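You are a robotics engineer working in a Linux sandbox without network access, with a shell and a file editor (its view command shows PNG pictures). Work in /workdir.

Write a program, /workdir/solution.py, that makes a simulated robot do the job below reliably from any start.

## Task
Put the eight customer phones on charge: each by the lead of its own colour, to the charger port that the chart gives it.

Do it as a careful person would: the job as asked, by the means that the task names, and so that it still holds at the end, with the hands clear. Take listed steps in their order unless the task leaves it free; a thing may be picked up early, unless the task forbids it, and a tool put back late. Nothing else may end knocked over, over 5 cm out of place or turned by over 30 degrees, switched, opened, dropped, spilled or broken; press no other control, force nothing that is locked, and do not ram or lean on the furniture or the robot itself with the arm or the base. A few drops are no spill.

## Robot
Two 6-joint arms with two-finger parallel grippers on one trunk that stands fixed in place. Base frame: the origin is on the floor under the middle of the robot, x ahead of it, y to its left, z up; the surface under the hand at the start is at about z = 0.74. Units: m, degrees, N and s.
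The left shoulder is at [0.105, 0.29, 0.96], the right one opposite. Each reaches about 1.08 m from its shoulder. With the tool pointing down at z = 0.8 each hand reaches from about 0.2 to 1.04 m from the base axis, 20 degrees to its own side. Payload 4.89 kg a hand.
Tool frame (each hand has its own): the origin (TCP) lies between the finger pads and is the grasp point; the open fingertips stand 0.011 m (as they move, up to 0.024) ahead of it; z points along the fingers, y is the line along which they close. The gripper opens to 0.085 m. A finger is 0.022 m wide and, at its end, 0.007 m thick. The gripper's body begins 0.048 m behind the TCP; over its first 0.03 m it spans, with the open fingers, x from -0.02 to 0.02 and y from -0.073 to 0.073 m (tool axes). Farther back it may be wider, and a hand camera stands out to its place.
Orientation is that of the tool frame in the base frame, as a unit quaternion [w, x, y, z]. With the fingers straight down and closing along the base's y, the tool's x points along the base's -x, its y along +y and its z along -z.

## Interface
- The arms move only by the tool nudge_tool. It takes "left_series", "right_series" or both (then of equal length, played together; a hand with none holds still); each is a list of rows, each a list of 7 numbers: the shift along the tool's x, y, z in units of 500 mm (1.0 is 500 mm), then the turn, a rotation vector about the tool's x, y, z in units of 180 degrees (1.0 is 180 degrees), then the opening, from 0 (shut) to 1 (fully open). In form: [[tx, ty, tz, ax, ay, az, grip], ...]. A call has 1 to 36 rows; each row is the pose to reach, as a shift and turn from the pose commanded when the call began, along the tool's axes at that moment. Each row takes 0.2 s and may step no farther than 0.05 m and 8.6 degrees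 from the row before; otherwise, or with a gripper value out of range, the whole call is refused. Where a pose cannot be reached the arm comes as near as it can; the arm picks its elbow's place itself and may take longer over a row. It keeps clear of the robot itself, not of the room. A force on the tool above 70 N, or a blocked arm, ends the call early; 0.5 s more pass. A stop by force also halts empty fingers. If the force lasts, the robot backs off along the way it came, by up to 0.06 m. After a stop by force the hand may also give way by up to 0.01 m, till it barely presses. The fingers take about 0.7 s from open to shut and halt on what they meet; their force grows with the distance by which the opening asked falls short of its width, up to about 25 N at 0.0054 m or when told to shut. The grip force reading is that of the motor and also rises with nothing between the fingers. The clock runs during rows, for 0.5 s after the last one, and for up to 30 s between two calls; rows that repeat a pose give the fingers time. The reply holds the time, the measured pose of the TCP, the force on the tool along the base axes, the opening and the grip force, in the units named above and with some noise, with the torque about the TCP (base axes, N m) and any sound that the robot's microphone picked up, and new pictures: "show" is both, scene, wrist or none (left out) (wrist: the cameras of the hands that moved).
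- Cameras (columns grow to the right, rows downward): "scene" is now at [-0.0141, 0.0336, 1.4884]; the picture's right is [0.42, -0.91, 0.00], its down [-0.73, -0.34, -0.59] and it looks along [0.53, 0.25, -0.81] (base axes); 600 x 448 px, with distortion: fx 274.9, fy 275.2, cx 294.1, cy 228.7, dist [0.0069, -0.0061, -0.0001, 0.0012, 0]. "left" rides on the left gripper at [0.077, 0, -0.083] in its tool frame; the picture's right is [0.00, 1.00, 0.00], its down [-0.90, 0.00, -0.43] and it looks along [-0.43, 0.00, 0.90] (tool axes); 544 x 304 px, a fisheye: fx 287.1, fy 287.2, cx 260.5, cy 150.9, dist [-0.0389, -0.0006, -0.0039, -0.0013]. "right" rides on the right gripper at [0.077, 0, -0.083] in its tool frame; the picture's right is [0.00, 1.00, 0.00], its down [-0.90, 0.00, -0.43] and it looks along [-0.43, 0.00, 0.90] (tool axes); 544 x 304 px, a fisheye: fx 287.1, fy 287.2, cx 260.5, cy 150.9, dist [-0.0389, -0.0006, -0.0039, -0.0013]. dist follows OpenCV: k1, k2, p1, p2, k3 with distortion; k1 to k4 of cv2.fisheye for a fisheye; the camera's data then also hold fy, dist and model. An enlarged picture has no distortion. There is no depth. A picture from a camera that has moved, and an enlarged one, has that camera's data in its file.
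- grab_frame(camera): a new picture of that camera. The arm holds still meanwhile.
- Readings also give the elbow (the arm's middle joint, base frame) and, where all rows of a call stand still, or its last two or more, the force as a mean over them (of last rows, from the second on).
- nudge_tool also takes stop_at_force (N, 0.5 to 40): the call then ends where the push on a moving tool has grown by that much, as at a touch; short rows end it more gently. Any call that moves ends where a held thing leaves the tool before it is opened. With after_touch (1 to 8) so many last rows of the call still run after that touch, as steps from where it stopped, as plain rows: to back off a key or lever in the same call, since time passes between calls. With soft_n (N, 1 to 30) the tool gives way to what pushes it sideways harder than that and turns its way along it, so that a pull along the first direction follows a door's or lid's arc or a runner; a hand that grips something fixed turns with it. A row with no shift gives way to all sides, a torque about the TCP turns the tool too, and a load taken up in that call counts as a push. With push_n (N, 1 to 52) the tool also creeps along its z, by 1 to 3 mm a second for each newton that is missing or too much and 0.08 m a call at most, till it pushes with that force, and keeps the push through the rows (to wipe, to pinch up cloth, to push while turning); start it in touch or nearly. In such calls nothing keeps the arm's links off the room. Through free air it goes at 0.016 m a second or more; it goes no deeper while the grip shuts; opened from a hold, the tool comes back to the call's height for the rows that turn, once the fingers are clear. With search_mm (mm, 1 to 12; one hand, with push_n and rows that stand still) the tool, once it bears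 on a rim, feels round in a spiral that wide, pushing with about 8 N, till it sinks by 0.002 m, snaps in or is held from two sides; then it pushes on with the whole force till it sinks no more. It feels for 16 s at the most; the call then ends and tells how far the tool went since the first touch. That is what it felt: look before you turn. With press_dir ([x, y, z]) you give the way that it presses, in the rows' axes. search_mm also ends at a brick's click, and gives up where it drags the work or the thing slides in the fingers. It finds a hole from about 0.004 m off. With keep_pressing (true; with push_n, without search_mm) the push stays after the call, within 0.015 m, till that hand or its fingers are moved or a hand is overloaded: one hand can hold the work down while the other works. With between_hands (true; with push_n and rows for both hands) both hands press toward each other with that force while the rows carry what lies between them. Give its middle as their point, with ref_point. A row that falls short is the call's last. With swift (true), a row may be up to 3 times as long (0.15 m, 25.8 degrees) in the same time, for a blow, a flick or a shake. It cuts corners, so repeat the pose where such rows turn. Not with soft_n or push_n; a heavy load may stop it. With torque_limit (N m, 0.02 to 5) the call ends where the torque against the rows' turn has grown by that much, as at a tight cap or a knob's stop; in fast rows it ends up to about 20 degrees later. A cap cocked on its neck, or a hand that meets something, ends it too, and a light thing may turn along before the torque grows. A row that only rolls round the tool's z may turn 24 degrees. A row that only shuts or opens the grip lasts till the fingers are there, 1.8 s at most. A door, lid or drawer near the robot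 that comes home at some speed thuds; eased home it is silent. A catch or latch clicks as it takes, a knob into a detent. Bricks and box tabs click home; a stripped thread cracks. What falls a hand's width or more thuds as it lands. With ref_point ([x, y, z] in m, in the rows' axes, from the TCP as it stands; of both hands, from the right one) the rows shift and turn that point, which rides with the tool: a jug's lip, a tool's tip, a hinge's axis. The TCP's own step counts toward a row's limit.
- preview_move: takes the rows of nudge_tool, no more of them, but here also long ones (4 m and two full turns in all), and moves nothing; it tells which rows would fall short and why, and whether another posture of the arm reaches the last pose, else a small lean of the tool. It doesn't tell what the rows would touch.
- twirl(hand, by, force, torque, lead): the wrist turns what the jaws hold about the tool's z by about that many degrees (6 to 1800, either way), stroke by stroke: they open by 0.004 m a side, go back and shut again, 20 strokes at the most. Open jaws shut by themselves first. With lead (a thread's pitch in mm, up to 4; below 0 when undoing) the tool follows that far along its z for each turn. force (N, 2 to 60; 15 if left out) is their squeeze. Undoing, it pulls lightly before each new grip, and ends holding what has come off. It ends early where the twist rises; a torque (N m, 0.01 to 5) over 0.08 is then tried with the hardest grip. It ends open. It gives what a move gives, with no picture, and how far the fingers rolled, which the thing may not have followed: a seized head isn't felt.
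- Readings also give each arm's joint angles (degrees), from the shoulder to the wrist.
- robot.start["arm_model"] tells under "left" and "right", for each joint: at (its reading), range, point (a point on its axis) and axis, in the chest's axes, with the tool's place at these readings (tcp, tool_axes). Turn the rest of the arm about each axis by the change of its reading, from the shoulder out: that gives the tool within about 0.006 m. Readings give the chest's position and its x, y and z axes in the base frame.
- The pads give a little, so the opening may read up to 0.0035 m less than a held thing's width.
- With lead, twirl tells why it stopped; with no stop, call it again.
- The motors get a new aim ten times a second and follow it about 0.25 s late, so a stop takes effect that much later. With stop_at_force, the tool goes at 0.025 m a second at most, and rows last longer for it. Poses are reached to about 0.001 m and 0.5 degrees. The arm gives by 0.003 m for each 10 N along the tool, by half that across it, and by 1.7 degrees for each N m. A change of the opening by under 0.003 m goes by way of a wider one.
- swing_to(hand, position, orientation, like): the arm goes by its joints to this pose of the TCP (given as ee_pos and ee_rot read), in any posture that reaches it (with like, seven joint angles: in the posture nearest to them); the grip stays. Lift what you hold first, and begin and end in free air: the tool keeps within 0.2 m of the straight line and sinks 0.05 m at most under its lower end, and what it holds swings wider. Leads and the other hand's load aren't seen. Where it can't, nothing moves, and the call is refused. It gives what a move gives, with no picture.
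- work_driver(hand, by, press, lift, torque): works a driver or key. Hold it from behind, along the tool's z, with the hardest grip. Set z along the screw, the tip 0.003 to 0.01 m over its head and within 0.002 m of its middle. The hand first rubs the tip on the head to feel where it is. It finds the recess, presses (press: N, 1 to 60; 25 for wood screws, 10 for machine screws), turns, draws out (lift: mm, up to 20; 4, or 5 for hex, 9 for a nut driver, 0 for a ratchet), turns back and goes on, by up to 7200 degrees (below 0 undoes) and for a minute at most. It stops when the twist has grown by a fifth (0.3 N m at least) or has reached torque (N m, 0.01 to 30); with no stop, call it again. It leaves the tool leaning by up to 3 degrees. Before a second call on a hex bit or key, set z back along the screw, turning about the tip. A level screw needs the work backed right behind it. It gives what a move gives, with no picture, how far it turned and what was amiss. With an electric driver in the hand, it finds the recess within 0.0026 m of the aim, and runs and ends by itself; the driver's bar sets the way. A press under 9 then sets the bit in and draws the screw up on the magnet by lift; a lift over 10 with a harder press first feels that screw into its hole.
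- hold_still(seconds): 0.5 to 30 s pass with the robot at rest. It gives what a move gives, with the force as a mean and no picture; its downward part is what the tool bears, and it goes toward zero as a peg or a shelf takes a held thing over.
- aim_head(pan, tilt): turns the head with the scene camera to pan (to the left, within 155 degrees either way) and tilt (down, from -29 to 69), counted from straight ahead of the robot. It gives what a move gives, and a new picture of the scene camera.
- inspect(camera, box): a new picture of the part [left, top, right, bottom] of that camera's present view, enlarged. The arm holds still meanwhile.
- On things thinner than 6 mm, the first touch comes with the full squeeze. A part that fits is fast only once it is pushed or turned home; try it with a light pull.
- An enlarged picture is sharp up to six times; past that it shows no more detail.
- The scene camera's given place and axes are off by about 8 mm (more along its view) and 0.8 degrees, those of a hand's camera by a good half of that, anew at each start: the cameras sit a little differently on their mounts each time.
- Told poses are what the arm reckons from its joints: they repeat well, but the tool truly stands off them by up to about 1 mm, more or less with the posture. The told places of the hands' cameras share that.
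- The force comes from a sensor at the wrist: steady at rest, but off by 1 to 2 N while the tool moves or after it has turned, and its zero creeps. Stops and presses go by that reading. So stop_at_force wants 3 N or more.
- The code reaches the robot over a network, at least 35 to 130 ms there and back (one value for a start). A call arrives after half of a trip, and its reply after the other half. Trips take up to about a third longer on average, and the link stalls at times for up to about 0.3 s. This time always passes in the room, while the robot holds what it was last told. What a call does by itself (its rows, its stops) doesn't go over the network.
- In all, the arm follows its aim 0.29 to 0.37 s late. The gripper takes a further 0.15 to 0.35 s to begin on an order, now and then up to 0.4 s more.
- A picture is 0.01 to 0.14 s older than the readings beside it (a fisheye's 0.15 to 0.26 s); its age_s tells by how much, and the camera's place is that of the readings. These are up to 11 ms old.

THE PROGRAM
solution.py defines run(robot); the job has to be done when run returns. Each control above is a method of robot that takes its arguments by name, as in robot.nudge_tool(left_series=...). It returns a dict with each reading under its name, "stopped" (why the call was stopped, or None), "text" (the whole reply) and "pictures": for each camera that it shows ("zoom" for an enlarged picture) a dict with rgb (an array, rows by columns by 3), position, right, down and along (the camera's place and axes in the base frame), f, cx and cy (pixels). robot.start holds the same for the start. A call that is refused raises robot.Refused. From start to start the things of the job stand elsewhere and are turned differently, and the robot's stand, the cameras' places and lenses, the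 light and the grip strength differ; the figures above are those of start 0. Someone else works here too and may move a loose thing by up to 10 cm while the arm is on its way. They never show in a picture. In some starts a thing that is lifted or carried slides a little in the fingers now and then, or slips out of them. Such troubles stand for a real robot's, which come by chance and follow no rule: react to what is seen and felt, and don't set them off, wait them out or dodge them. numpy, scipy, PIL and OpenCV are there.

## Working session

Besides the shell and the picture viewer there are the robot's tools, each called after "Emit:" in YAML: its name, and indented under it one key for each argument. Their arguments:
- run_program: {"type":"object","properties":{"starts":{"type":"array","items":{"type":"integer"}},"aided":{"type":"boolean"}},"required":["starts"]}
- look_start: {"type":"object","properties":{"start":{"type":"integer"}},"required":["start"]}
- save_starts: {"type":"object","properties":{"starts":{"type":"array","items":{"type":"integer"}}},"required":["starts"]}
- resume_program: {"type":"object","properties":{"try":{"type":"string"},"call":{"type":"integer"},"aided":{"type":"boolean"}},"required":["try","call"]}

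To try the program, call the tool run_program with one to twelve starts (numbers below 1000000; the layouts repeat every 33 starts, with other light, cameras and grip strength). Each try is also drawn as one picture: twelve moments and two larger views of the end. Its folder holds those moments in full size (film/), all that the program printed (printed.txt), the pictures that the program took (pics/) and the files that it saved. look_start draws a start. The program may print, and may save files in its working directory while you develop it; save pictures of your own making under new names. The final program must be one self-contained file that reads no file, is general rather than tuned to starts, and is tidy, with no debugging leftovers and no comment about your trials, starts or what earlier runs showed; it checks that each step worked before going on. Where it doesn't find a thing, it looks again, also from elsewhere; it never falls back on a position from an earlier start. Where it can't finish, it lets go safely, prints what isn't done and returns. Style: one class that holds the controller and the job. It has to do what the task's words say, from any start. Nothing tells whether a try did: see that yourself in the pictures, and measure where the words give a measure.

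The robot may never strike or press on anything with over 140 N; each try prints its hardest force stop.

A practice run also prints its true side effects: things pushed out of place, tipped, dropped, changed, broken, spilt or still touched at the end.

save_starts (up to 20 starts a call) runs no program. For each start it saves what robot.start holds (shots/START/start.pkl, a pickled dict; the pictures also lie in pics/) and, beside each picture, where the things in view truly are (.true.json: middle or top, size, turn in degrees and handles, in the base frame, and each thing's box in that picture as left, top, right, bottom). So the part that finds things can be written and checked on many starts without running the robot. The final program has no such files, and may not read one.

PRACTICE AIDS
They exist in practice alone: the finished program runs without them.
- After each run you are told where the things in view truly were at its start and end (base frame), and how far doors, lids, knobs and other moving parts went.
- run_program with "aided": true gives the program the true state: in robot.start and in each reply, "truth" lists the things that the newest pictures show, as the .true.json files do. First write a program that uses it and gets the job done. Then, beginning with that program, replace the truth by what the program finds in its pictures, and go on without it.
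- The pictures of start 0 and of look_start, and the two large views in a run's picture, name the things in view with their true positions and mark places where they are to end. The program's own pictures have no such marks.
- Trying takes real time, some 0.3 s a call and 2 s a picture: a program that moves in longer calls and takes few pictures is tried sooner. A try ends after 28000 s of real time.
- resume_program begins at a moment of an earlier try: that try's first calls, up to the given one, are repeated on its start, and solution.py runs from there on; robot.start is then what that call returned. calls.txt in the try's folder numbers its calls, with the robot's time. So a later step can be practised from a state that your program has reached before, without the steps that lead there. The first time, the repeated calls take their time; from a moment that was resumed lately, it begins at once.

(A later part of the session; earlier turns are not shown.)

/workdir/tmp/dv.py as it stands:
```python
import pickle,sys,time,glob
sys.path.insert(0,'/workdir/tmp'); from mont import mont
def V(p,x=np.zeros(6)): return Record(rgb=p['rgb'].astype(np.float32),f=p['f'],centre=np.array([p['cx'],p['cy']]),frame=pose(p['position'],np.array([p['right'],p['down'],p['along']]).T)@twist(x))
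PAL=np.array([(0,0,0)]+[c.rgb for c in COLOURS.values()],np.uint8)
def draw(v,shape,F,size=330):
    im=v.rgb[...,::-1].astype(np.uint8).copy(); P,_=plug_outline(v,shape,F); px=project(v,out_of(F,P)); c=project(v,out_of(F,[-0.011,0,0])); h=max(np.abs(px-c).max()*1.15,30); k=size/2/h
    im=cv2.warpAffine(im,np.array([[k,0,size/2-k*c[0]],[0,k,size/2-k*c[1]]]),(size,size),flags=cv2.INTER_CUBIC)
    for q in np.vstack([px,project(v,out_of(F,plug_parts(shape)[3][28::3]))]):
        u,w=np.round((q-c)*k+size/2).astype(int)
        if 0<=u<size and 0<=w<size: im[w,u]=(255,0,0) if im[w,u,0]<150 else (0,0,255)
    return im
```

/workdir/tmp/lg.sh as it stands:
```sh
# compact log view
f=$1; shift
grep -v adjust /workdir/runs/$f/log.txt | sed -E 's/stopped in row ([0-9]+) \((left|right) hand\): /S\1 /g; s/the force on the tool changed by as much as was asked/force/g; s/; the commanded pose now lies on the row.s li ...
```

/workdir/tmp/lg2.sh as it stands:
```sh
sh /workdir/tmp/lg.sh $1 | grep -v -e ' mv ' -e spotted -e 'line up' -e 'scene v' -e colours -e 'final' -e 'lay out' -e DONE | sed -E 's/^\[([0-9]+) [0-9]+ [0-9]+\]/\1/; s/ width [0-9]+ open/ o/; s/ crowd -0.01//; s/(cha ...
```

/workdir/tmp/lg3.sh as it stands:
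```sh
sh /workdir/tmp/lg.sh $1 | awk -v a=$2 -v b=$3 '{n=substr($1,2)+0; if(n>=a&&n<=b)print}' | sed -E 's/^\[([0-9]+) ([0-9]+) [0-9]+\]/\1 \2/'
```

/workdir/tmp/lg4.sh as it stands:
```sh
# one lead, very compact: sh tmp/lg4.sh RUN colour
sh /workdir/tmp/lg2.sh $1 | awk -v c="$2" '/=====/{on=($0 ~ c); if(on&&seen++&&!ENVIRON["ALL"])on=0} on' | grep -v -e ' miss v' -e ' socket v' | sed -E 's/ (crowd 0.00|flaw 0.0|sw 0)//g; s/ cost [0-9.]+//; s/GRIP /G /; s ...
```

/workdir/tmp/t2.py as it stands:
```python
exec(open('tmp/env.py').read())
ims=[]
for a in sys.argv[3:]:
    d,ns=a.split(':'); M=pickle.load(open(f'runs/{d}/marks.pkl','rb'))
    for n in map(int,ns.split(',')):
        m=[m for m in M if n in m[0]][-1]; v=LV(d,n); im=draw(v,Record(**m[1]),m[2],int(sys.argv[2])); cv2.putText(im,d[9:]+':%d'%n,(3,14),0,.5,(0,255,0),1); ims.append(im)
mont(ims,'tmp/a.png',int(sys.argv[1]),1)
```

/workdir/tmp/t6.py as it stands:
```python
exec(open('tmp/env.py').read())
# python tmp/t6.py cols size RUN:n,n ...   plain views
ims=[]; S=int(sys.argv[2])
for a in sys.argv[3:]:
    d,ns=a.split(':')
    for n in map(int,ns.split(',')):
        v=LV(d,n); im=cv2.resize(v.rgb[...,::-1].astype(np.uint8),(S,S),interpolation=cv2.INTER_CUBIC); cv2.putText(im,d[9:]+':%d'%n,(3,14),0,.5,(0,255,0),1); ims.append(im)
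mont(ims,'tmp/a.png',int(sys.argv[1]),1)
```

```bash
cd /workdir; ALL=1 sh tmp/lg4.sh 013_start116 pink | head -40; sh tmp/lg3.sh 013_start116 440 475 | cut -c1-170; ALL=1 sh tmp/lg4.sh 013_start114 white | head -20;  sh tmp/lg3.sh 013_start114 352 385 | cut -c1-170
```

```text
405 ===== pink
409 m99 (254 -173 4.0 | 82 -0 -0) .95 ; G d0 s72 x-1 flaw 2.1 k-0 sw -15
422 m101 (-111 -158 4.5 | 127 10 -1) .96 ; G d1 s42 x1 k-1
428 hv102 .95 ; T3(1.6) ; sv [-.19 -.08] 103
440 m105 (-143 -92 5.0 | 170 3 -41) .94 ; G d1 s72 x1 k-41
446 hv106 .94 ; F11(-20)
462 hv109 .52
462 TROUBLE its plug did not go into the socket ; sv [-.21 .01] 110
473 m112 (-129 -12 4.7 | 87 -0 6) .97 ; G d1 s42 x1 k6
479 hv113 .96 ; F3(-11)
487 hv116 .27
487 TROUBLE its plug did not go into the socket ; sv [-.2 -.14] 117
498 m119 (-115 -114 4.3 | 61 0 41) .96
500 m120 (-115 -114 4.6 | 61 0 42) .96 ; G d0 s85 x1 flaw .8 k42 ; sv [-.2 .04] 121
514 m123 (-119 -25 5.1 | 60 1 99) .75 ; G d1 s42 x1 flaw 1.2 k99
520 hv124 .75 ; F7(-8.9)
532 hv127 .79 ; F7(-10)
544 hv130 .98 ; F7(-9.1)
555 TROUBLE its plug did not go into the socket ; sv [-.2 -.14] 133
566 m135 (-198 -131 7.2 | 174 23 -53) .90
568 m136 (-198 -131 6.8 | 174 23 -53) .90 ; G d1 s42 x1 k-50
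574 hv137 .84 ; F3(-13)
582 hv140 .87 ; F3(-12)
590 hv143 .86 ; F3(-12)
597 TROUBLE its plug did not go into the socket ; sv [-.2 .04] 146
608 m148 (-93 -30 5.9 | 49 0 70) .91 ; G d1 s42 x1 flaw 2.8 k70
614 hv149 .76 ; F11(-21)
630 hv152 .97 ; F5(-13)
640 hv155 .99 ; F3(-12)
647 TROUBLE its plug did not go into the socket ; sv [-.22 -.08] 158
658 m160 (-203 -63 6.5 | 152 19 -56) .88 ; G d1 s42 x1 k-50
664 hv161 .93 ; F3(-14)
672 hv164 .90 ; F3(-12)
680 hv167 .93 ; F3(-11)
687 TROUBLE its plug did not go into the socket ; sv [-.2 .04] 170
698 m172 (-82 -26 6.0 | 47 0 62) .93 ; G d1 s58 x1 flaw 3.2 k62
706 FAILED pink
707 CHECK pops 0
723 seen 1.00 1.00 1.00 1.00 1.00 1.00 1.00 1.00 1.00 1.00 1.00 .94 1.00 1.00 1.00 1.00 v186
725 ===== pink ; sv [-.2 .05] 188
440 815 measured [104, 105] (-143.5 -92.6 5.0 | 170 3 -41) 0.94
440 815 GRIP phone left direct 1 slope 72 side 1 width 12 open 26 crowd 0.00 flaw 0.0 skew -41 sw 0 cost 1.9
441 817 mv l 2 (-124.4 -95.7 41.7 | -10 15 0) err [ 1. 0. -0.2] F [ 0.2 -4.1 1. ] w 25.2 
442 819 mv l 4 (-125.7 -96.3 26.1 | -10 15 -0) err [-0.3 -0.6 0.2] F [-0.4 -4.2 0.9] w 25.2 
443 820 mv l 1 (-125.7 -96.3 26.4 | -10 15 -0) err [-0.3 -0.6 0.5] F [-0.1 -3.8 2.2] w 10.7 
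444 821 mv l 3 (-118.4 -96.5 75.2 | -10 15 -0) err [-1. 1.2 -0.1] F [-0.2 -4.1 0.5] w 10.7 
445 825 mv l 17 (88.8 -142.8 209.3 | 48 -72 -1) err [ 0.5 -0.5 -0.1] F [ 1.6 1. -1.5] w 10.7 
446 825 hold v106 (-0.7 0.1 0.1 | -4.7 -0.4 -0.3) 0.66 0.94 n3
447 827 mv l 5 (95.7 -133.0 172.6 | 42 -72 0) err [ 0.5 -0.7 0.4] F [ 1.7 1.5 -0.9] w 10.7 
448 830 mv l 15 (95.3 -131.1 167.1 | 42 -73 0) err [ 0.1 0.4 11.5] F [ 0.3 -0.5 -0.9] w 10.7 S11 force
449 833 mv l 12 (95.4 -131.6 165.3 | 43 -73 -1) err [ 0.1 -0.5 14.8] F [ 0.7 -0.3 3.8] w 10.7 S12 force
450 836 mv l 19 (95.3 -129.6 166.2 | 41 -72 1) err [ 0.1 0.1 10.6] F [ 0.8 -0.1 1. ] w 10.7 S16 force
451 839 mv l 12 (94.7 -130.3 165.8 | 42 -73 1) err [-0.6 -0.7 16.3] F [ 0.9 -0.6 4. ] w 10.7 S11 force
452 843 mv l 19 (95.7 -132.4 166.2 | 41 -72 1) err [ 0.5 0.9 10.6] F [ 0.6 -0.3 1.4] w 10.7 S16 force
453 846 mv l 12 (95.6 -132.6 165.3 | 43 -74 -1) err [-0.1 -0.2 15.7] F [-1.4 0.6 2.2] w 10.7 S11 force
454 847 mv l 4 (95.2 -131.6 169.6 | 42 -72 1) err [ 0. -0.1 -1.1] F [-0.5 -0.1 -1.8] w 10.7 
455 865 mv l 3 (100.4 -132.7 166.9 | 41 -73 -0) err [ 5.2 -1.2 -3.8] F [-3.8 3.4 5.4] w 10.7 went: [0.0049, -0.0012, 0.001]
456 868 mv l 12 (99.1 -133.7 166.5 | 40 -73 0) err [-1.3 -1. 16.2] F [-2.8 1.8 4.1] w 10.7 S11 force
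457 870 mv l 7 (101.4 -128.0 183.7 | 41 -72 -1) err [ 2.3 0.7 -2.8] F [ 0.2 -0.1 -2.3] w 10.7 
457 870 PUSH False calls 11 (-20.6 6.7 -3.7 | 2.2 -0.3 0.1)
458 870 miss v107
459 872 mv l 18 (106.1 -132.3 172.7 | 41 -73 1) err [10.9 0. 1.5] F [ 0.1 -0.1 1.3] w 10.7 S8 force
460 874 mv l 4 (86.4 -140.7 207.8 | 41 -72 1) err [ 0.1 -0.3 -0.8] F [-0.5 0. -1.5] w 10.7 
461 874 socket v108 None
462 874 hold v109 (0.0 -0.0 0.0 | -0.0 -0.0 -0.0) 0.38 0.52 n25
462 874 TROUBLE RuntimeError: its plug did not go into the socket
462 874 lay out
463 883 mv l 20 (-205.2 -15.1 41.0 | -21 13 44) err [ 0.3 0.2 -1.3] F [-1. -5.8 1.7] w 10.7 
464 884 mv l 2 (-205.3 -15.1 32.5 | -20 13 44) err [0.2 0.2 0.2] F [-1.6 -5.4 2.9] w 10.7 
465 885 mv l 1 (-205.8 -15.6 32.4 | -20 13 44) err [-0.3 -0.3 0.1] F [-1.1 -5.7 2.3] w 25.5 
466 886 mv l 3 (-208.4 -37.8 73.0 | -20 13 44) err [-0.2 -0. 0.1] F [-0.9 -5.5 1.6] w 25.5 
467 887 mv l 2 (-211.6 -60.8 113.8 | -20 13 44) err [-0.5 -0.4 0.3] F [-1.5 -5.5 2.3] w 25.5 
468 889 mv l 6 (-166.7 -1.0 300.0 | -26 16 11) err [-0.4 -0.5 -0.1] F [-2.2 -6.1 2.4] w 85.3 
469 889 survey [-0.21 0.01 0. ] 110
469 889 spotted v110 w13 0.95(-130.1 -14.0 5.0 | 90 0 -0)
469 889 line up pink phone (-130.1 -14.0 5.0 | 90 0 -0)
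470 892 mv l 10 (-197.4 -87.4 68.3 | -81 44 1) err [-0.1 0.4 0. ] F [-2.3 -7.9 3.5] w 37.1 
472 894 mv l 3 (-130.4 -63.7 63.6 | -90 48 0) err [-0.1 0.5 -0.1] F [-2.4 -8.4 3.5] w 27.3 
473 894 measured [111, 112] (-129.7 -12.4 4.7 | 87 -0 6) 0.97
473 894 GRIP phone left direct 1 slope 42 side 1 width 13 open 27 crowd 0.00 flaw 0.0 skew 6 sw 0 cost 0.2
474 895 mv l 2 (-130.4 -38.1 40.5 | -92 48 -0) err [0.4 0.7 0.2] F [-2.8 -8. 3.7] w 27.3 
475 897 mv l 4 (-130.6 -39.6 24.0 | -93 48 0) err [ 0.2 -0.8 -0.3] F [-2.3 -8. 3.9] w 27.3 
316 ===== white
320 m81 (-90 -147 3.7 | 97 -1 -0) .95 ; G d0 s85 x-1 flaw .4 k-0 ; sv [-.11 -.07] 82
334 m84 (-60 -216 4.6 | -71 1 1) .96 ; G d1 s58 x1 k1
340 hv85 .89 ; T3(1.0) ; sv [-.19 -.11] 86
352 m88 (-233 -47 6.5 | -163 0 84) .77 ; G d1 s58 x1 flaw .1 k84
358 hv89 .86 ; F8(-21)
371 hv92 .56
371 TROUBLE its plug did not go into the socket
376 CHECK pops 1
387 seen .59 1.00 1.00 1.00 1.00 .94 1.00 1.00 .21 1.00 1.00 1.00 1.00 1.00 1.00 1.00 v100 ; sv [ . -.08] 101
393 m103 (-57 -85 6.4 | -77 10 34) .65
393 m103 (-59 -84 5.8 | -77 10 26) .53 ; G d0 s58 x-1 flaw 3.5 k34 sw 30
405 m105 (-209 -113 6.0 | -60 6 -146) .35 ; G None ; sv [-.2 -.13] 106
411 m108 (-210 -110 4.5 | -60 0 -0) .95 ; G d0 s85 x1 k-0
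423 m110 (-109 -143 4.3 | -55 11 -2) .93 ; G d1 s42 x1 k-2
429 hv111 .89 ; T3(2.1) ; sv [-.19 -.11] 112
441 m114 (-87 -104 6.1 | -126 -5 13) .94 ; G d0 s96 x1 k11 ; sv [-.21 -.15] 115
455 m117 (-134 -136 7.1 | -116 -6 7) .96 ; G d1 s65 x1 k7
461 hv118 .85 ; F3(-11)
469 hv121 .79 ; F3(-12)
352 638 measured [87, 88] (-233.4 -47.0 6.5 | -163 0 84) 0.77
352 638 GRIP phone left direct 1 slope 58 side 1 width 9 open 23 crowd 0.00 flaw 0.1 skew 84 sw 0 cost 3.9
353 640 mv l 2 (-211.2 -40.2 41.9 | 17 32 -0) err [-0.2 -0.2 -0.2] F [-4. -3.4 0.5] w 22.0 
354 642 mv l 4 (-211.0 -40.5 26.6 | 17 32 -0) err [ 0. -0.5 0.5] F [-3.6 -3.1 1.4] w 22.0 
355 643 mv l 1 (-211.0 -40.4 26.7 | 17 32 -0) err [ 0. -0.4 0.6] F [-4.1 -2.8 1.3] w 8.4 
356 644 mv l 3 (-195.0 -35.1 72.1 | 17 32 -0) err [-0.2 0.1 0.3] F [-5. -3.6 -0.2] w 8.4 
357 648 mv l 18 (78.4 -17.8 212.8 | -2 -58 -1) err [-0. -1.9 -0.6] F [-0.1 -0.4 0. ] w 8.4 
358 648 hold v89 (0.2 1.1 0.1 | 0.6 -0.2 6.3) 0.70 0.86 n25
359 651 mv l 6 (89.1 -15.9 176.1 | -2 -64 -0) err [0.1 0.7 1. ] F [-0.2 -0.2 3.4] w 8.4 
360 653 mv l 14 (89.6 -17.6 173.0 | -1 -65 -0) err [ 0.1 -0.5 14.6] F [-0.9 -0.4 1.1] w 8.4 S8 force
361 656 mv l 16 (89.6 -15.2 172.8 | -1 -64 0) err [ 0.1 0.1 14.4] F [ 0.3 -0.4 1.7] w 8.4 S11 force
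362 659 mv l 17 (88.4 -18.5 171.6 | -1 -65 0) err [-1.1 0.4 13.2] F [-0.3 0.7 0.6] w 8.4 S12 force
363 660 mv l 3 (90.5 -16.6 174.1 | -1 -64 -0) err [1. 0.5 0.5] F [ 0.1 0.6 -0.2] w 8.4 
364 677 mv l 3 (89.5 -21.5 169.1 | 1 -65 1) err [ 0. -4.4 -4.5] F [ 0.2 14.6 9. ] w 8.4 went: [0.0003, -0.0035, -0.0029]
365 680 mv l 12 (89.1 -20.9 168.7 | 0 -66 2) err [-0.4 0.6 16.2] F [-1.1 2.4 3.4] w 8.4 S11 force
366 682 mv l 7 (88.3 -16.4 187.0 | 1 -66 1) err [-0.8 -0.5 -1.7] F [-0.9 -0.7 -2.7] w 8.4 
366 682 PUSH False calls 8 (-21.8 -0.0 1.5 | -3.1 -0.5 -2.1)
367 682 miss v90
368 684 mv l 18 (96.8 -17.0 175.0 | -2 -64 0) err [ 7.8 -0.5 0.9] F [-0.7 0.1 0.5] w 8.4 S7 force
369 686 mv l 4 (76.2 -15.2 210.8 | -1 -65 -1) err [-0.8 1.1 -0.6] F [-0.1 -0.4 -1.8] w 8.4 
370 686 socket v91 None
371 686 hold v92 (0.0 0.0 0.0 | 0.0 0.0 0.0) 0.46 0.56 n25
371 686 TROUBLE RuntimeError: its plug did not go into the socket
371 686 lay out
372 694 mv l 19 (-130.7 -46.8 186.1 | -15 -24 14) err [ 62.1 -37.6 144.2] F [-1.6 -1.7 1.1] w 8.4 stops so far: 1, the hardest at 70 N S12 the force on the tool passed it
372 694 lay out
373 697 mv l 10 (-176.3 -31.7 97.5 | -13 9 6) err [16.3 -6.2 60.1] F [-2.1 -4.7 6.2] w 8.4 heard: pop stops so far: 2, the hardest at 76 N S7 the force on the tool passed
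373 697 lay out
374 703 mv l 7 (-176.4 -15.9 93.7 | -15 12 17) err [ 13. -11.1 51.8] F [-3.9 -3.3 1.1] w 8.4 stops so far: 3, the hardest at 83 N S4 the force on the tool passed its limi
375 705 mv l 1 (-175.0 -15.4 95.2 | -15 12 17) err [1.4 0.5 1.5] F [-3.4 -3. 1.4] w 16.3 stops so far: 3, the hardest at 83 N
376 706 mv l 3 (-173.2 -26.7 141.6 | -16 12 17) err [-0.5 -0. -0. ] F [-3.9 -3.3 1.4] w 16.3 stops so far: 3, the hardest at 83 N
376 706 CHECK pops 1
377 708 mv l 6 (-79.7 -111.7 298.8 | -28 -4 24) err [-1.1 -0.7 0.2] F [-2.3 -2.7 1. ] w 85.1 stops so far: 3, the hardest at 83 N
383 711 mv l 7 (-137.4 99.2 286.8 | -33 -23 22) err [ 0.2 0.4 -0.1] F [-1.2 -3.3 1.4] w 85.1 stops so far: 3, the hardest at 83 N
385 714 mv l 8 (-75.5 -174.5 271.8 | 7 -12 16) err [-0.4 -0.5 0. ] F [-3.6 -1.3 0.2] w 85.1 stops so far: 3, the hardest at 83 N
```

```bash
cd /workdir; python tmp/t2.py 3 500 013_start116:106,107,109 013_start114:89,90,92; cat src/d_grip.py
```

```text
# ---------------------------------------------------------------- grips

def finger_reach(opening):
    """How far the fingertips stand ahead of the TCP; they swing on links."""
    return FINGER_TIP - 0.057 + np.sqrt(0.057 ** 2 - (opening / 2 - 0.007) ** 2)


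def finger_corners(opening):
    reach = opening / 2 + FINGER_THICK
    return grid([-FINGER_HALF, FINGER_HALF], [-reach, reach], [FINGER_TIP])


def breadth(shape, roll):
    """How broad a plug's body is when rolled by so many degrees."""
    sin, cos = abs(np.sin(np.radians(roll))), abs(np.cos(np.radians(roll)))
    return shape.width * cos + shape.thick * sin - 2 * shape.round * np.minimum(sin, cos)


def skew_of(held):
    """The plug's roll between the pads: 0 where they pinch its narrow sides."""
    return np.degrees(np.arctan2(-held[1, 2], held[1, 1]))


def steady_skew(shape, skew):
    """The nearest roll at which the pads lie on two flats of the body rather than on corners."""
    if shape.width == shape.thick:
        return skew
    off = (skew - np.array([0, 43, -43, 90]) + 90) % 180 - 90
    return skew - min(off - np.clip(off, [-11, -7, -7, -11], [11, 7, 7, 11]), key=abs)


def squeezed(shape, held, width):
    """The hold, with the plug rolled onto the pair of flats that fits pads this far apart."""
    if shape.width == shape.thick:
        return held
    rests, slack = np.array([0, 48, -48, 90]), np.array([15, 5, 5, 2])
    off = (skew_of(held) - rests + 90) % 180 - 90
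    best = (abs(breadth(shape, rests) - width) / MM + abs(off) / 90).argmin()
    return held @ pose(rot=turned(roll=(np.clip(off, -slack, slack) - off)[best]))


def grips_of(shape, plug, swivel):
    """Ways to pinch a lying plug's body from its sides, as deeply as the desk allows.

    The slope is the tool's angle to the plug. A swivelled tool stands askew over the plug,
    which the closing fingers then turn.
    """
    roll = np.degrees(np.arctan2(plug[2, 1], plug[2, 2]))
    steady, grips = steady_skew(shape, roll), []
    for skew, slope, side in product({roll} if swivel else {roll, steady}, SLOPES, (1, -1)):
        level = plug @ pose(rot=turned(roll=-skew))
        width, depth = breadth(shape, skew), breadth(shape, skew + 90)
        rot = turned(pitch=90 + slope) @ turned(180 if side > 0 else 0)
        sin, cos = np.sin(np.radians(slope)), abs(np.cos(np.radians(slope)))
        setback = shape.setback + np.clip(slope - 90, 0, 25) / 5 * MM
        end = [-setback - FINGER_HALF * sin, 0, FINGER_HALF * cos - depth / 2 - 2 * MM]
        own = pose(end - FINGER_TIP * rot[:, 2], rot)
        lift = max(0.6 * MM - out_of(level @ own, finger_corners(width + 0.008))[:, 2].min(), 0)
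        tool, middle = level @ shifted(own, lift * UP), out_of(plug, [-shape.length / 2, 0, 0])
        grips.append(Record(
            tool=pose(middle, turned(swivel)) @ shifted(tool, -middle),
            held=np.linalg.inv(tool) @ plug, slope=slope, side=side, skew=skew, swivel=swivel,
            width=width + 0.026 * abs(np.sin(np.radians(swivel))),
            flaw=max(lift / MM - 2.6, 0) + abs(skew - steady) / 4 + abs(swivel) / 10))
    return grips


def hovering(tool):
    """The pose from which a grip is looked over and approached."""
    return shifted(tool, 0.018 * UP) @ pose([0, 0, -0.032])


def backed_off(tool):
    """The pose in which the open fingers are clear of a seated plug."""
    return tool @ pose([0, 0, -0.04])


def tightness(room):
    """The cost of a pose that eats into the safety margin."""
    return np.where(room < -2 * MM, np.inf, np.maximum(1 - room / MM, 0))


def finger_gap(views, grip):
    """The share of the fingers' way that other things cover, and the gap a side that is best."""
    bare = [((view.labels == 0) & ~view.hidden).astype(np.float32) for view in views]
    options = []
    for gap in (7 * MM, 4 * MM, 2.2 * MM):
        across = grip.width / 2 + np.arange(1.6 * MM, gap + FINGER_THICK + MM, MM)
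        spots = out_of(grip.tool, grid(np.linspace(-FINGER_HALF, FINGER_HALF, 12),
                                       [*across, *-across], FINGER_TIP - np.arange(4) * 2 * MM))
        spots = spots[spots[:, 2] < spots[:, 2].min() + 4 * MM] * [1, 1, 0] + 2 * MM * UP
        free = [sample(image, project(view, spots)) for view, image in zip(views, bare)]
        options.append((np.mean(np.max(free or [1], 0) < 0.5), gap))
    return min(options, key=lambda option: option[0] - option[1])

Traceback (most recent call last):
  File "/workdir/tmp/t2.py", line 6, in <module>
    m=[m for m in M if n in m[0]][-1]; v=LV(d,n); im=draw(v,Record(**m[1]),m[2],int(sys.argv[2])); cv2.putText(im,d[9:]+':%d'%n,(3,14),0,.5,(0,255,0),1); ims.append(im)
      ~~~~~~~~~~~~~~~~~~~~~~~~~~~^^^^
IndexError: list index out of range
```

View /workdir/tmp/a.png

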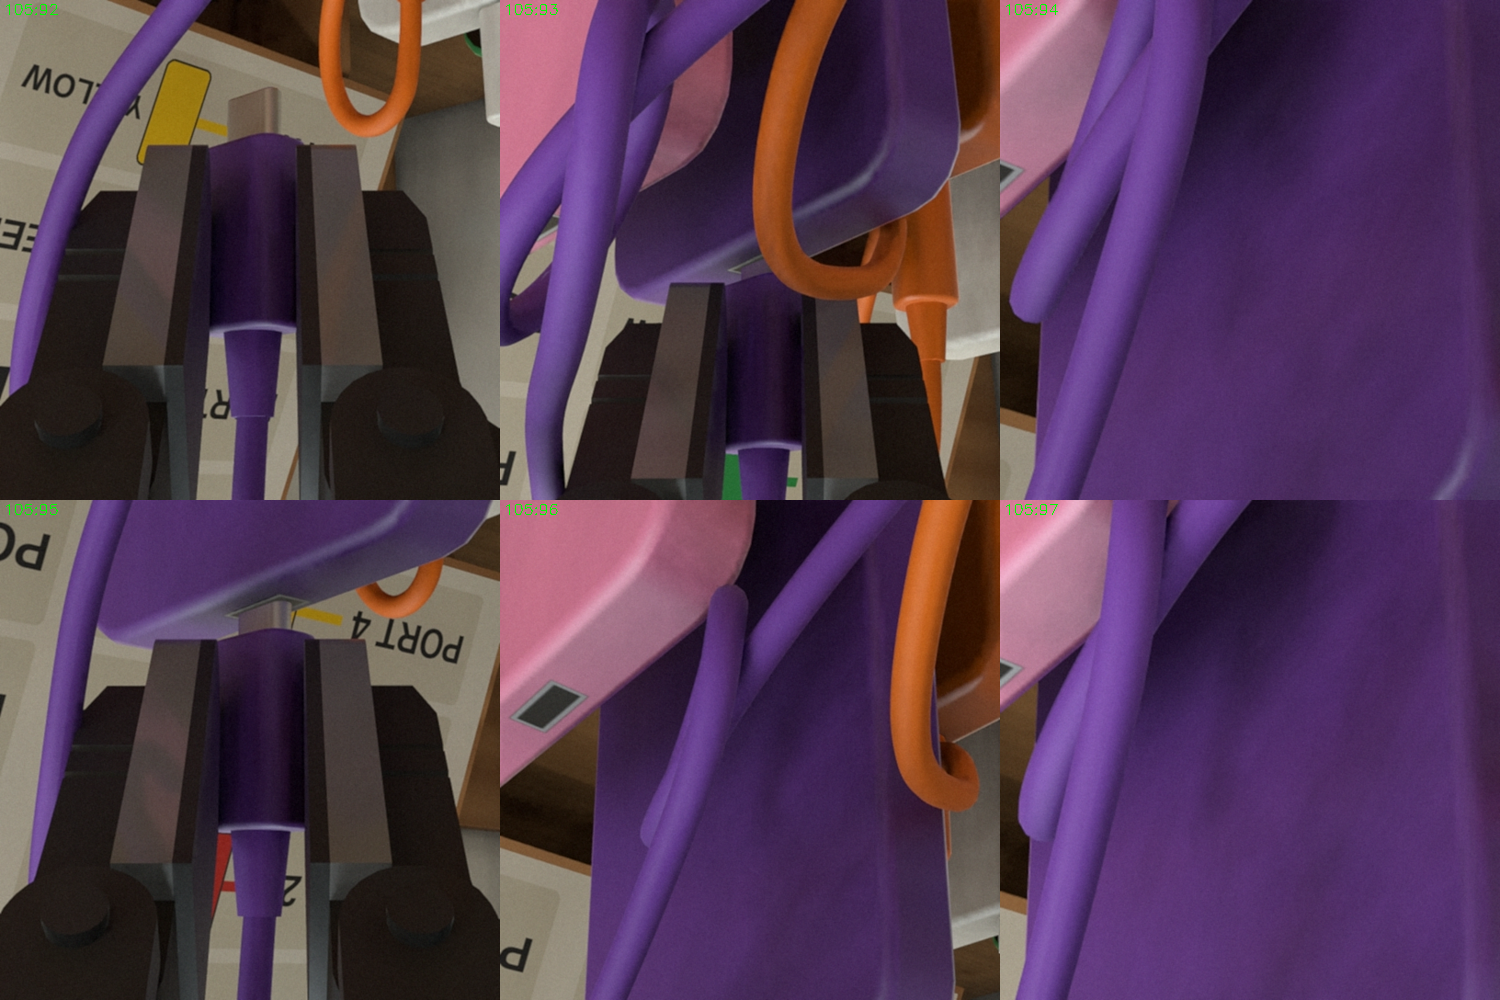

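```bash
cd /workdir; python tmp/t6.py 3 500 013_start116:106,107,109 013_start114:89,90,92
```

```text
(no output)
```

View /workdir/tmp/a.png

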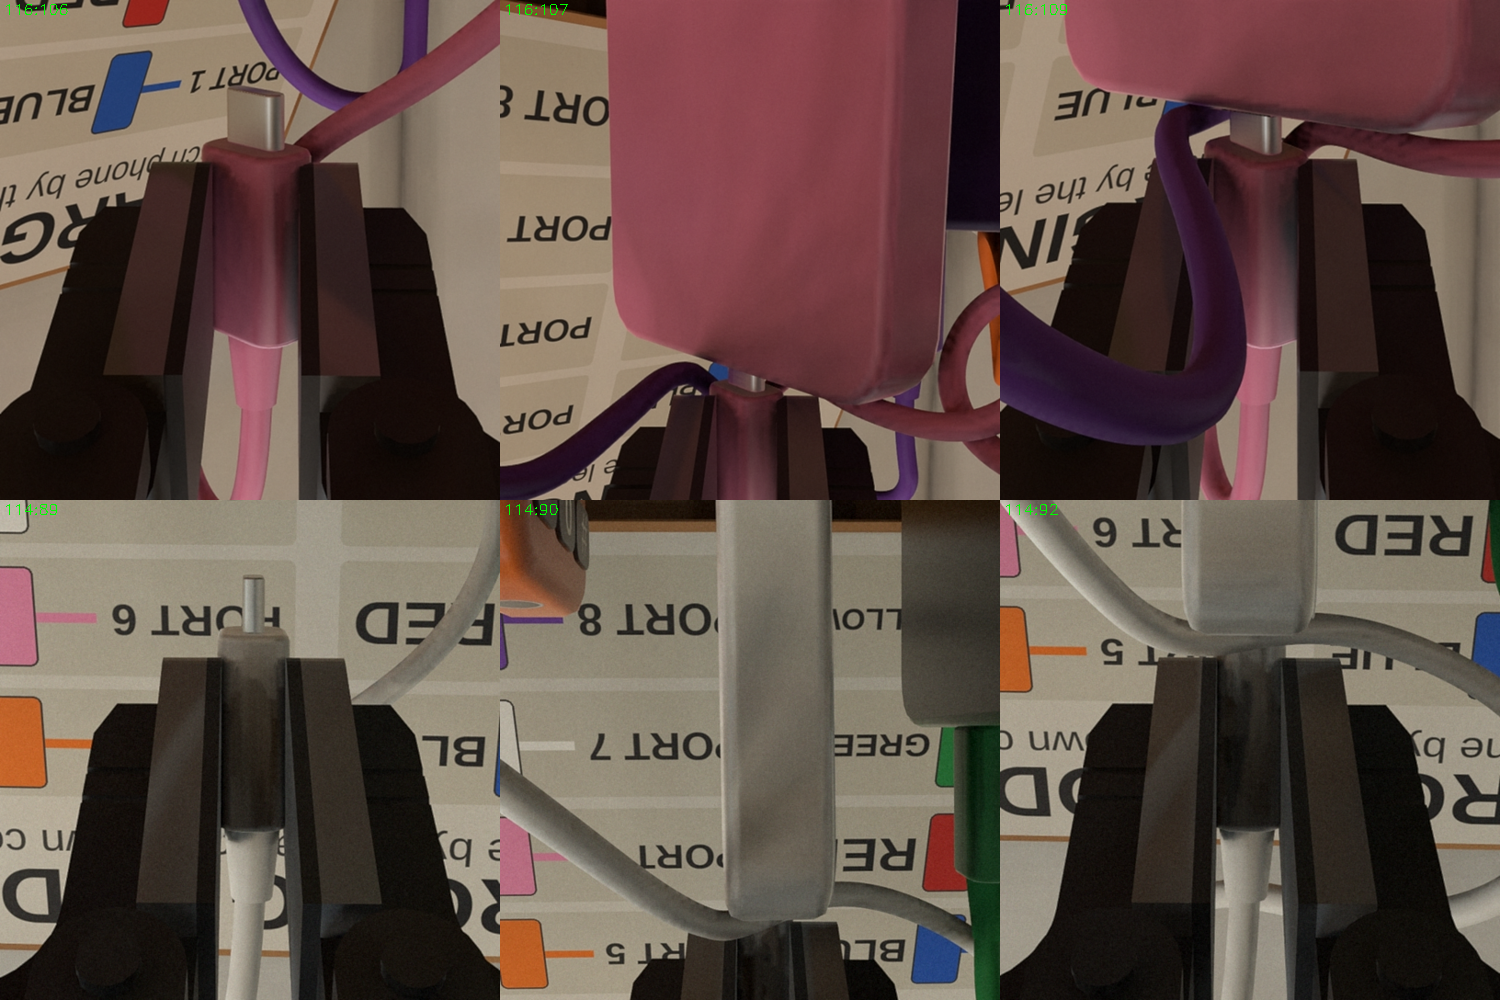

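```bash
cd /workdir; sh tmp/lg4.sh 013_start112 green | head -14; sh tmp/lg4.sh 013_start118 green | head -14;  sh tmp/lg4.sh 013_start107 red; sh tmp/lg4.sh 013_start107 blue;  sh tmp/lg4.sh 013_start107 green; sh tmp/lg4.sh 013_start102 white; grep -h calibrated runs/013_start{112,118,107,102}/log.txt | grep left
```

```text
198 ===== green
202 m51 (-144 210 4.4 | -118 -0 0) .95 ; G d0 s85 x1 flaw .1 k0
214 m53 (-169 46 3.7 | -117 12 0) .90 ; G d1 s42 x1 k0
220 hv54 .97 ; T3(.1) ; sv [-.19 .01] 55
232 m57 (-216 11 3.2 | -167 -0 32) .93 ; G d1 s58 x1 flaw 3.3 k32 ; sv [-.22 .09] 58
246 m60 (-218 88 4.5 | 176 -0 22) .92 ; G d1 s50 x1 flaw 3.5 k22 ; sv [-.22 .05] 61
260 m63 (-220 47 5.4 | -176 -0 32) .88 ; G d1 s58 x1 flaw 1.0 k32 ; sv [-.21 .11] 64
274 m66 (-215 106 3.9 | 168 0 28) .95 ; G d1 s58 x1 flaw 3.5 k28 ; sv [-.22 .07] 67
288 m69 (-222 60 3.8 | -175 -0 29) .96 ; G d1 s58 x1 flaw 3.3 k29 ; sv [-.21 .11] 70
302 m72 (-218 103 3.9 | 170 -0 28) .93 ; G d1 s58 x1 flaw 3.4 k28 ; sv [-.22 .07] 73
316 m75 (-222 55 4.1 | -172 -0 32) .89 ; G d1 s58 x1 flaw 2.3 k32 ; sv [-.21 .1] 76
330 m78 (-218 99 5.0 | 171 -0 33) .93 ; G d1 s58 x1 flaw 1.2 k33
338 FAILED green
207 ===== green
211 m54 (-102 63 4.2 | -91 -0 1) .91 ; G d1 s65 x1 flaw .5 k1
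217 hv55 .94 ; T3(2.9) ; sv [-.19 .01] 56
229 m58 (-152 -20 4.7 | -144 0 42) .87 ; G d0 s85 x-1 flaw .7 k42 ; sv [-.2 -.04] 59
243 m61 (-50 -55 5.4 | -103 -0 66) .95 ; G d0 s135 x-1 flaw 9.3 k66 sw -50 ; sv [-.2 -.05] 62
257 m64 (-44 -61 6.8 | -116 0 67) .92 ; G d0 s135 x-1 flaw 9.0 k67 sw -60
260 TROUBLE there is no room to lay it out ; sv [-.06 -.05] 65
268 m67 (-56 -57 3.8 | -137 1 58) .89 ; G d0 s118 x-1 flaw 4.3 k50 ; sv [-.22 .06] 68
282 m70 (-161 65 5.5 | 163 0 56) .91
284 m71 (-161 64 5.6 | 163 0 57) .89
286 m72 (-161 65 5.9 | 163 -0 58) .94 ; G d1 s58 x1 flaw 2.5 k58 ; sv [-.22 .05] 73
300 m75 (-159 26 3.7 | 173 0 54) .94 ; G d0 s85 x1 flaw 3.2 k50 ; sv [-.22 -.] 76
314 m78 (-172 5.7 4.3 | 179 0 48) .92 ; G d0 s85 x1 flaw 1.3 k48 ; sv [-.21 -.01] 79
328 m81 (-137 -7.9 4.4 | -172 0 55) .94 ; G d0 s85 x1 flaw 2.9 k50 ; sv [-.22 .01] 82
27 ===== red ; sv [-.09 .21] 14 ; sv [.19 .21] 15
35 m17 (219 176 4.4 | -81 0 -0) .89 ; G d0 s85 x-1 k-0
48 m19 (-155 -42 3.5 | -84 6 0) .96 ; G d1 s42 x1 k0
54 hv20 .93 ; T3(.1) ; sv [-.19 .04] 21
66 m23 (-142 44 5.7 | -151 -0 43) .93 ; G d0 s85 x1 k43 ; sv [-.2 -.01] 24
80 m26 (-66 -18 4.9 | -107 0 43) .91 ; G d0 s135 x1 flaw 2.2 k43 sw -15 ; sv [-.21 .01] 27
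94 m29 (-133 36 5.8 | -147 -0 43) .92 ; G d0 s85 x1 k43 ; sv [-.22 .09] 30
108 m32 (-199 90 4.7 | -172 0 35) .95 ; G d1 s42 x1 flaw .8 k35
114 hv33 .94
114 TROUBLE it has shifted in the fingers ; sv [-.2 -.02] 34
125 m36 (-56 63 11 | -112 -12 -53) .00 ; G None ; sv [-.19 .] 37
131 m39 (-42 5.8 5.8 | -74 -1 54) .91 ; G d0 s65 x-1 flaw 6.5 k54 sw 50 ; sv [-.2 .17] 40
145 m42 (-143 200 4.6 | -119 16 16) .93 ; G d0 s85 x1 crowd .01 k11 ; sv [-.22 .05] 43
159 m45 (-180 22 3.6 | -105 18 4) .90 ; G d1 s42 x1 k4
165 hv46 .98 ; T3(.4)
172 ===== blue
176 m49 (198 71 5.2 | -55 -0 -1) .91 ; G d0 s113 x1 flaw 1.5 k-1 sw 15
189 m51 (-185 -183 3.4 | -54 5 -5) .87
191 m52 (-185 -183 3.7 | -53 4 -3) .88 ; G d1 s42 x1 k-3
197 hv53 .90 ; T3(.1) ; sv [-.19 .07] 54
209 m56 (-148 66 6.2 | -163 3 46) .91 ; G d0 s85 x1 k46 ; sv [-.21 .05] 57
223 m59 (-151 31 5.0 | -148 0 35) .93
225 m60 (-151 31 5.1 | -148 -0 35) .94 ; G d0 s85 x1 flaw .5 k35 ; sv [-.21 .03] 61
239 m63 (-127 .8 4.5 | -133 0 33) .96 ; G d0 s85 x1 flaw 1.4 k33 ; sv [-.22 .06] 64
253 m66 (-211 71 4.9 | -165 2 25) .95 ; G d1 s58 x1 flaw 2.7 k25 ; sv [-.22 .11] 67
267 m69 (-205 104 5.1 | -176 5 32) .95 ; G d1 s42 x1 flaw .1 k36 ; sv [-.21 .03] 70
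281 m72 (-158 20 5.3 | -146 1 33) .93 ; G d1 s42 x1 flaw .7 k33 ; sv [-.22 .08] 73
295 m75 (-207 84 4.3 | -169 2 16) .95 ; G d1 s58 x1 flaw 1.3 k16
301 hv76 .90 ; T4(-.3)
357 ===== green
361 m89 (-124 119 3.7 | -90 0 0) .93 ; G d1 s65 x1 flaw .7 k0
367 hv90 .92 ; F5(-12)
376 hv92 .91 ; F5(-14)
385 hv94 .81 ; T3(.5) ; sv [-.19 .01] 95
397 m97 (-146 -68 4.2 | -147 23 0) .85
399 m98 (-146 -68 3.7 | -147 23 1) .87
401 m99 (-146 -68 3.2 | -147 20 3) .90 ; G None ; sv [-.19 .] 100 ; sv [-.09 .21] 101 ; sv [-.22 .24] 102 ; sv [-.08 -.24] 103 ; sv [.19 .21] 104 ; sv [.25 .] 105
413 UNPLUG
426 m107 (-213 -67 6.8 | -101 10 -47) .91
428 m108 (-213 -67 6.5 | -101 10 -47) .92 ; G d0 s85 x1 k-47
440 m110 (-194 -243 7.3 | -119 -0 -61) .95
442 m111 (-194 -242 7.9 | -119 0 -61) .93 ; G d0 s85 x1 flaw 3.0 k-50
455 m113 (-158 -239 8.6 | -109 -2 -90) .79
455 m113 (-158 -238 12 | -109 -2 -89) .70
457 m114 (-158 -239 7.6 | -109 -1 -90) .83 ; G d1 s42 x1 flaw 1.1 k-90
461 TROUBLE no free way for the arm
471 m116 (-193 -70 8.2 | -147 -0 -105) .85
473 m117 (-193 -70 8.6 | -147 -1 -105) .87 ; G d0 s85 x1 crowd .03 flaw 1.2 k-105
485 m119 (-238 25 6.1 | -176 -0 -136) .95
487 m120 (-238 25 6.8 | -176 -0 -136) .91 ; G d0 s85 x1 flaw .4 k-136
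499 m122 (-229 191 3.9 | 173 0 178) .96
501 m123 (-229 191 4.2 | 173 -0 179) .95 ; G d1 s58 x1 flaw .4 k179
507 hv124 .32 ; F8(-16)
518 TROUBLE it slipped out of the fingers ; sv [-.05 .05] 126
526 m128 (-192 -4.3 4.9 | -165 0 -50) .91 ; G d0 s85 x1 flaw .9 k-50 ; sv [-.25 -.14] 129
540 m131 (-251 71 5.1 | 95 16 -44) .83 ; G d0 s85 x1 k-44
548 FAILED green
312 ===== white
316 m80 (-134 -178 3.5 | 122 0 0) .96 ; G d0 s85 x-1 flaw .3 k0 ; sv [-.16 -.14] 81
330 m83 (-79 -269 3.9 | -63 0 2) .90 ; G d1 s42 x1 flaw .7 k2
337 hv84 .93 ; T3(.2) ; sv [-.19 -.11] 85
349 m87 (-169 -83 5.8 | -130 6 -121) .96
351 m88 (-169 -83 5.7 | -130 6 -121) .96 ; G d0 s79 x1 flaw .2 k-130 ; sv [-.21 -.] 89
365 m91 (-205 -.7 5.0 | -161 14 44) .91
367 m92 (-205 -.7 5.1 | -161 14 44) .92 ; G d0 s85 x1 k44 ; sv [-.2 .02] 93
381 m95 (-201 18 4.3 | -167 13 42) .94
383 m96 (-201 18 4.4 | -167 13 42) .95 ; G d0 s85 x1 k42 ; sv [-.2 .02] 97
397 m99 (-200 18 4.5 | -167 14 42) .93
399 m100 (-200 18 4.8 | -167 14 42) .93 ; G d0 s85 x1 k42 ; sv [-.2 .02] 101
413 m103 (-202 17 4.4 | -167 13 41) .95
415 m104 (-202 18 4.9 | -167 13 42) .95 ; G d0 s85 x1 k42 ; sv [-.2 .02] 105
429 m107 (-202 19 4.5 | -168 13 40) .94
431 m108 (-202 19 4.5 | -168 13 40) .95 ; G d0 s85 x1 k40 ; sv [-.22 -.1] 109
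445 m111 (-195 -109 5.3 | -133 -0 70) .92 ; G d1 s50 x1 flaw 3.5 k70
451 hv112 .95 ; T3(-.0)
[25 40 92] calibrated left (578.4 254.4 741.1 | 0.0 0.0 -0.2) (0.9 1.5 -4.1 | -0.0 -0.2 -0.0)
[25 37 89] calibrated left (628.3 203.6 740.7 | 0.0 0.0 0.2) (-1.4 1.0 0.5 | -0.0 -0.1 -0.7)
[25 46 97] calibrated left (677.6 303.7 739.9 | 0.0 0.0 0.0) (-1.6 -1.0 -3.2 | -0.1 0.3 0.3)
[25 39 100] calibrated left (678.2 204.8 741.0 | 0.0 0.0 0.0) (0.6 5.3 2.6 | 0.0 0.1 0.2)
```

```bash
cd /workdir; cat tmp/t8.py; cat tmp/env.py; python tmp/t8.py 013_start112:57:green:phone 013_start107:23:red:phone 013_start107:56:blue:phone 013_start102:92:white:phone 2>&1 | cut -c1-220 | head -70
```

```text
exec(open('tmp/env.py').read())
for a in sys.argv[1:]:
    d,n,c,k=a.split(':'); j,e=JOBRUN(d,(c,k)); h,w=HELD(d,int(n)); b,home=j.approach(e,h); print(a,E(j.station['left']),'skew %.0f w %.1f'%(skew_of(h),w*1000))
    for i in range(len(b))[:4]: print('  ',E(home[i]@pose(rot=FINGERS_DOWN)),[WHY(j,'left',F,w+.008) for F in (b[i],home[i],backed_off(home[i]))],np.degrees(j.joints('left',home[i])).round())
import glob,sys,pickle,zlib,time
exec(compile(''.join(open(f).read() for f in sorted(glob.glob('/workdir/src/[a-y]_*.py'))),'/workdir/tmp/all.py','exec'))
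exec(open('/workdir/tmp/dv.py').read())
np.set_printoptions(suppress=True,linewidth=200)
def LV(d,n):
    v=Record(**pickle.loads(zlib.decompress(open(glob.glob(f'/workdir/runs/{d}/v{n:03d}.pkz')[0],'rb').read()))); v.rgb=v.rgb.astype(np.float32); v.pads=getattr(v,'pads',None); return v
def E(F): return '(%.1f %.1f %.1f | %.0f %.0f %.0f)' % (*F[:3, 3] * 1000, *(Rotation.from_matrix(F[:3, :3] @ turned(0, 0.001)).as_euler('ZYX', degrees=True)))
def BGR(v,t=''):
    im=v.rgb[...,::-1].astype(np.uint8).copy(); cv2.putText(im,str(t),(5,22),0,.8,(0,255,0),2); return im

def D(A, B): G = np.linalg.inv(A) @ B; return '(%.1f %.1f %.1f | %.1f %.1f %.1f)' % (*G[:3, 3] * 1000, *np.degrees(Rotation.from_matrix(G[:3, :3]).as_rotvec()))
def JOBFOR(n):
    exec(open('/workdir/tmp/fake.py').read(),globals())
    f=Fake(n); j=PhoneCharger(f); j.station=dict.fromkeys(j.station,f.S)
    for h in HANDS: f.T[h]=pose(PARKED[h],FINGERS_DOWN)
    j.reading=f.reply(); j.read_job(); return f,j
def WHY(j,hand,F,opening):
    q=j.joints(hand,F)
    if not ((q>JOINT_LOW)&(q<JOINT_HIGH)).all(): return 'J'+''.join(str(i+1) for i in range(6) if not JOINT_LOW[i]<q[i]<JOINT_HIGH[i])
    b=tool_balls(opening); t=out_of(F,b[:,:3]); a,r=arm_balls(hand,q); a=into(j.station[hand],a)[:18]
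    P=np.vstack([t,a]); R=np.r_[b[:12,3],b[12:,3]+2*MM,r[:18]+.01]; names=['pad']*12+['fing']*10+['body']*6+['cam']*2+['conn']*2+['wrist']*8+['fore']*7+['elbow']*3
    boxes=dict(desk=[DESK],wall=WALLS[:1],back=WALLS[1:],charger=[CHARGER],rack=[RACK],chart=CHART,feet=FURNITURE[-4:-2],other=FURNITURE[-2:],phones=j.phones()); out=[]
    for k,bx in boxes.items():
        d=box_distance(P,bx)-R
        if k=='desk': d[:12]=1
        if d.min()<0: out.append('%s/%s%.0f'%(names[d.argmin()],k,d.min()*1000))
    return ','.join(out) or 'ok%.0f'%(j.room(hand,F[None],opening)[0][0]*1000)
import re
def JOBRUN(d,upto=None):
    f,j=JOBFOR(0); L=open(f'/workdir/runs/{d}/log.txt').read()
    a=[float(x) for x in re.search(r'calibrated left \(([^)]*)\)',L).group(1).replace('|','').split()]
    S=pose(np.array(a[:3])/1000,turned(a[5])); j.station=dict.fromkeys(j.station,S)
    for e in j.ends:
        if (e.colour,e.name)==upto: break
        e.seated=upto and Record()
    return j,e
def HELD(d,n):
    M=pickle.load(open(f'/workdir/runs/{d}/marks.pkl','rb')); m=[m for m in M if n in m[0]][-1]; v=LV(d,n); return np.linalg.inv(v.tool)@m[2],v.width
013_start112:57:green:phone (578.4 254.4 741.1 | -0 0 0) skew -148 w 27.5
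   (78.3 68.1 188.9 | -57 -42 -2) ['ok16', 'ok4', 'ok7'] [-20.  17. 118. 143.  49. -74.]
   (141.7 -34.1 188.9 | 123 -42 -2) ['ok67', 'ok24', 'ok57'] [ 15.  52.  47.  66. 118. 146.]
013_start107:23:red:phone (677.6 303.7 739.9 | 0 0 0) skew -137 w 27.7
   (62.4 169.1 158.5 | -49 -85 2) ['J5', 'J5', 'J5'] [-38.  53. 106. 206.   7. -44.]
   (157.6 68.9 158.5 | 131 -85 2) ['J2346', 'J2346', 'J2346'] [  5.  nan  nan  nan 132. 176.]
013_start107:56:blue:phone (677.6 303.7 739.9 | 0 0 0) skew -134 w 27.7
   (60.4 131.0 164.6 | -40 -82 -4) ['J5', 'J5', 'J5'] [-34.  51. 109. 216.  14. -33.]
   (159.6 39.0 164.6 | 140 -82 -4) ['J2346', 'J2346', 'J2346'] [  7.  nan  nan  nan 127. 174.]
013_start102:92:white:phone (678.2 204.8 741.0 | 0 0 0) skew -136 w 25.2
   (63.7 31.5 165.9 | -47 -85 1) ['wrist/wall-16', 'wrist/wall-9', 'wrist/wall-32'] [-14.  56. 105. 241.  30.  -9.]
   (156.3 -65.5 165.9 | 133 -85 1) ['J2346', 'J2346', 'J2346'] [ 18.  nan  nan  nan 118. 177.]
```

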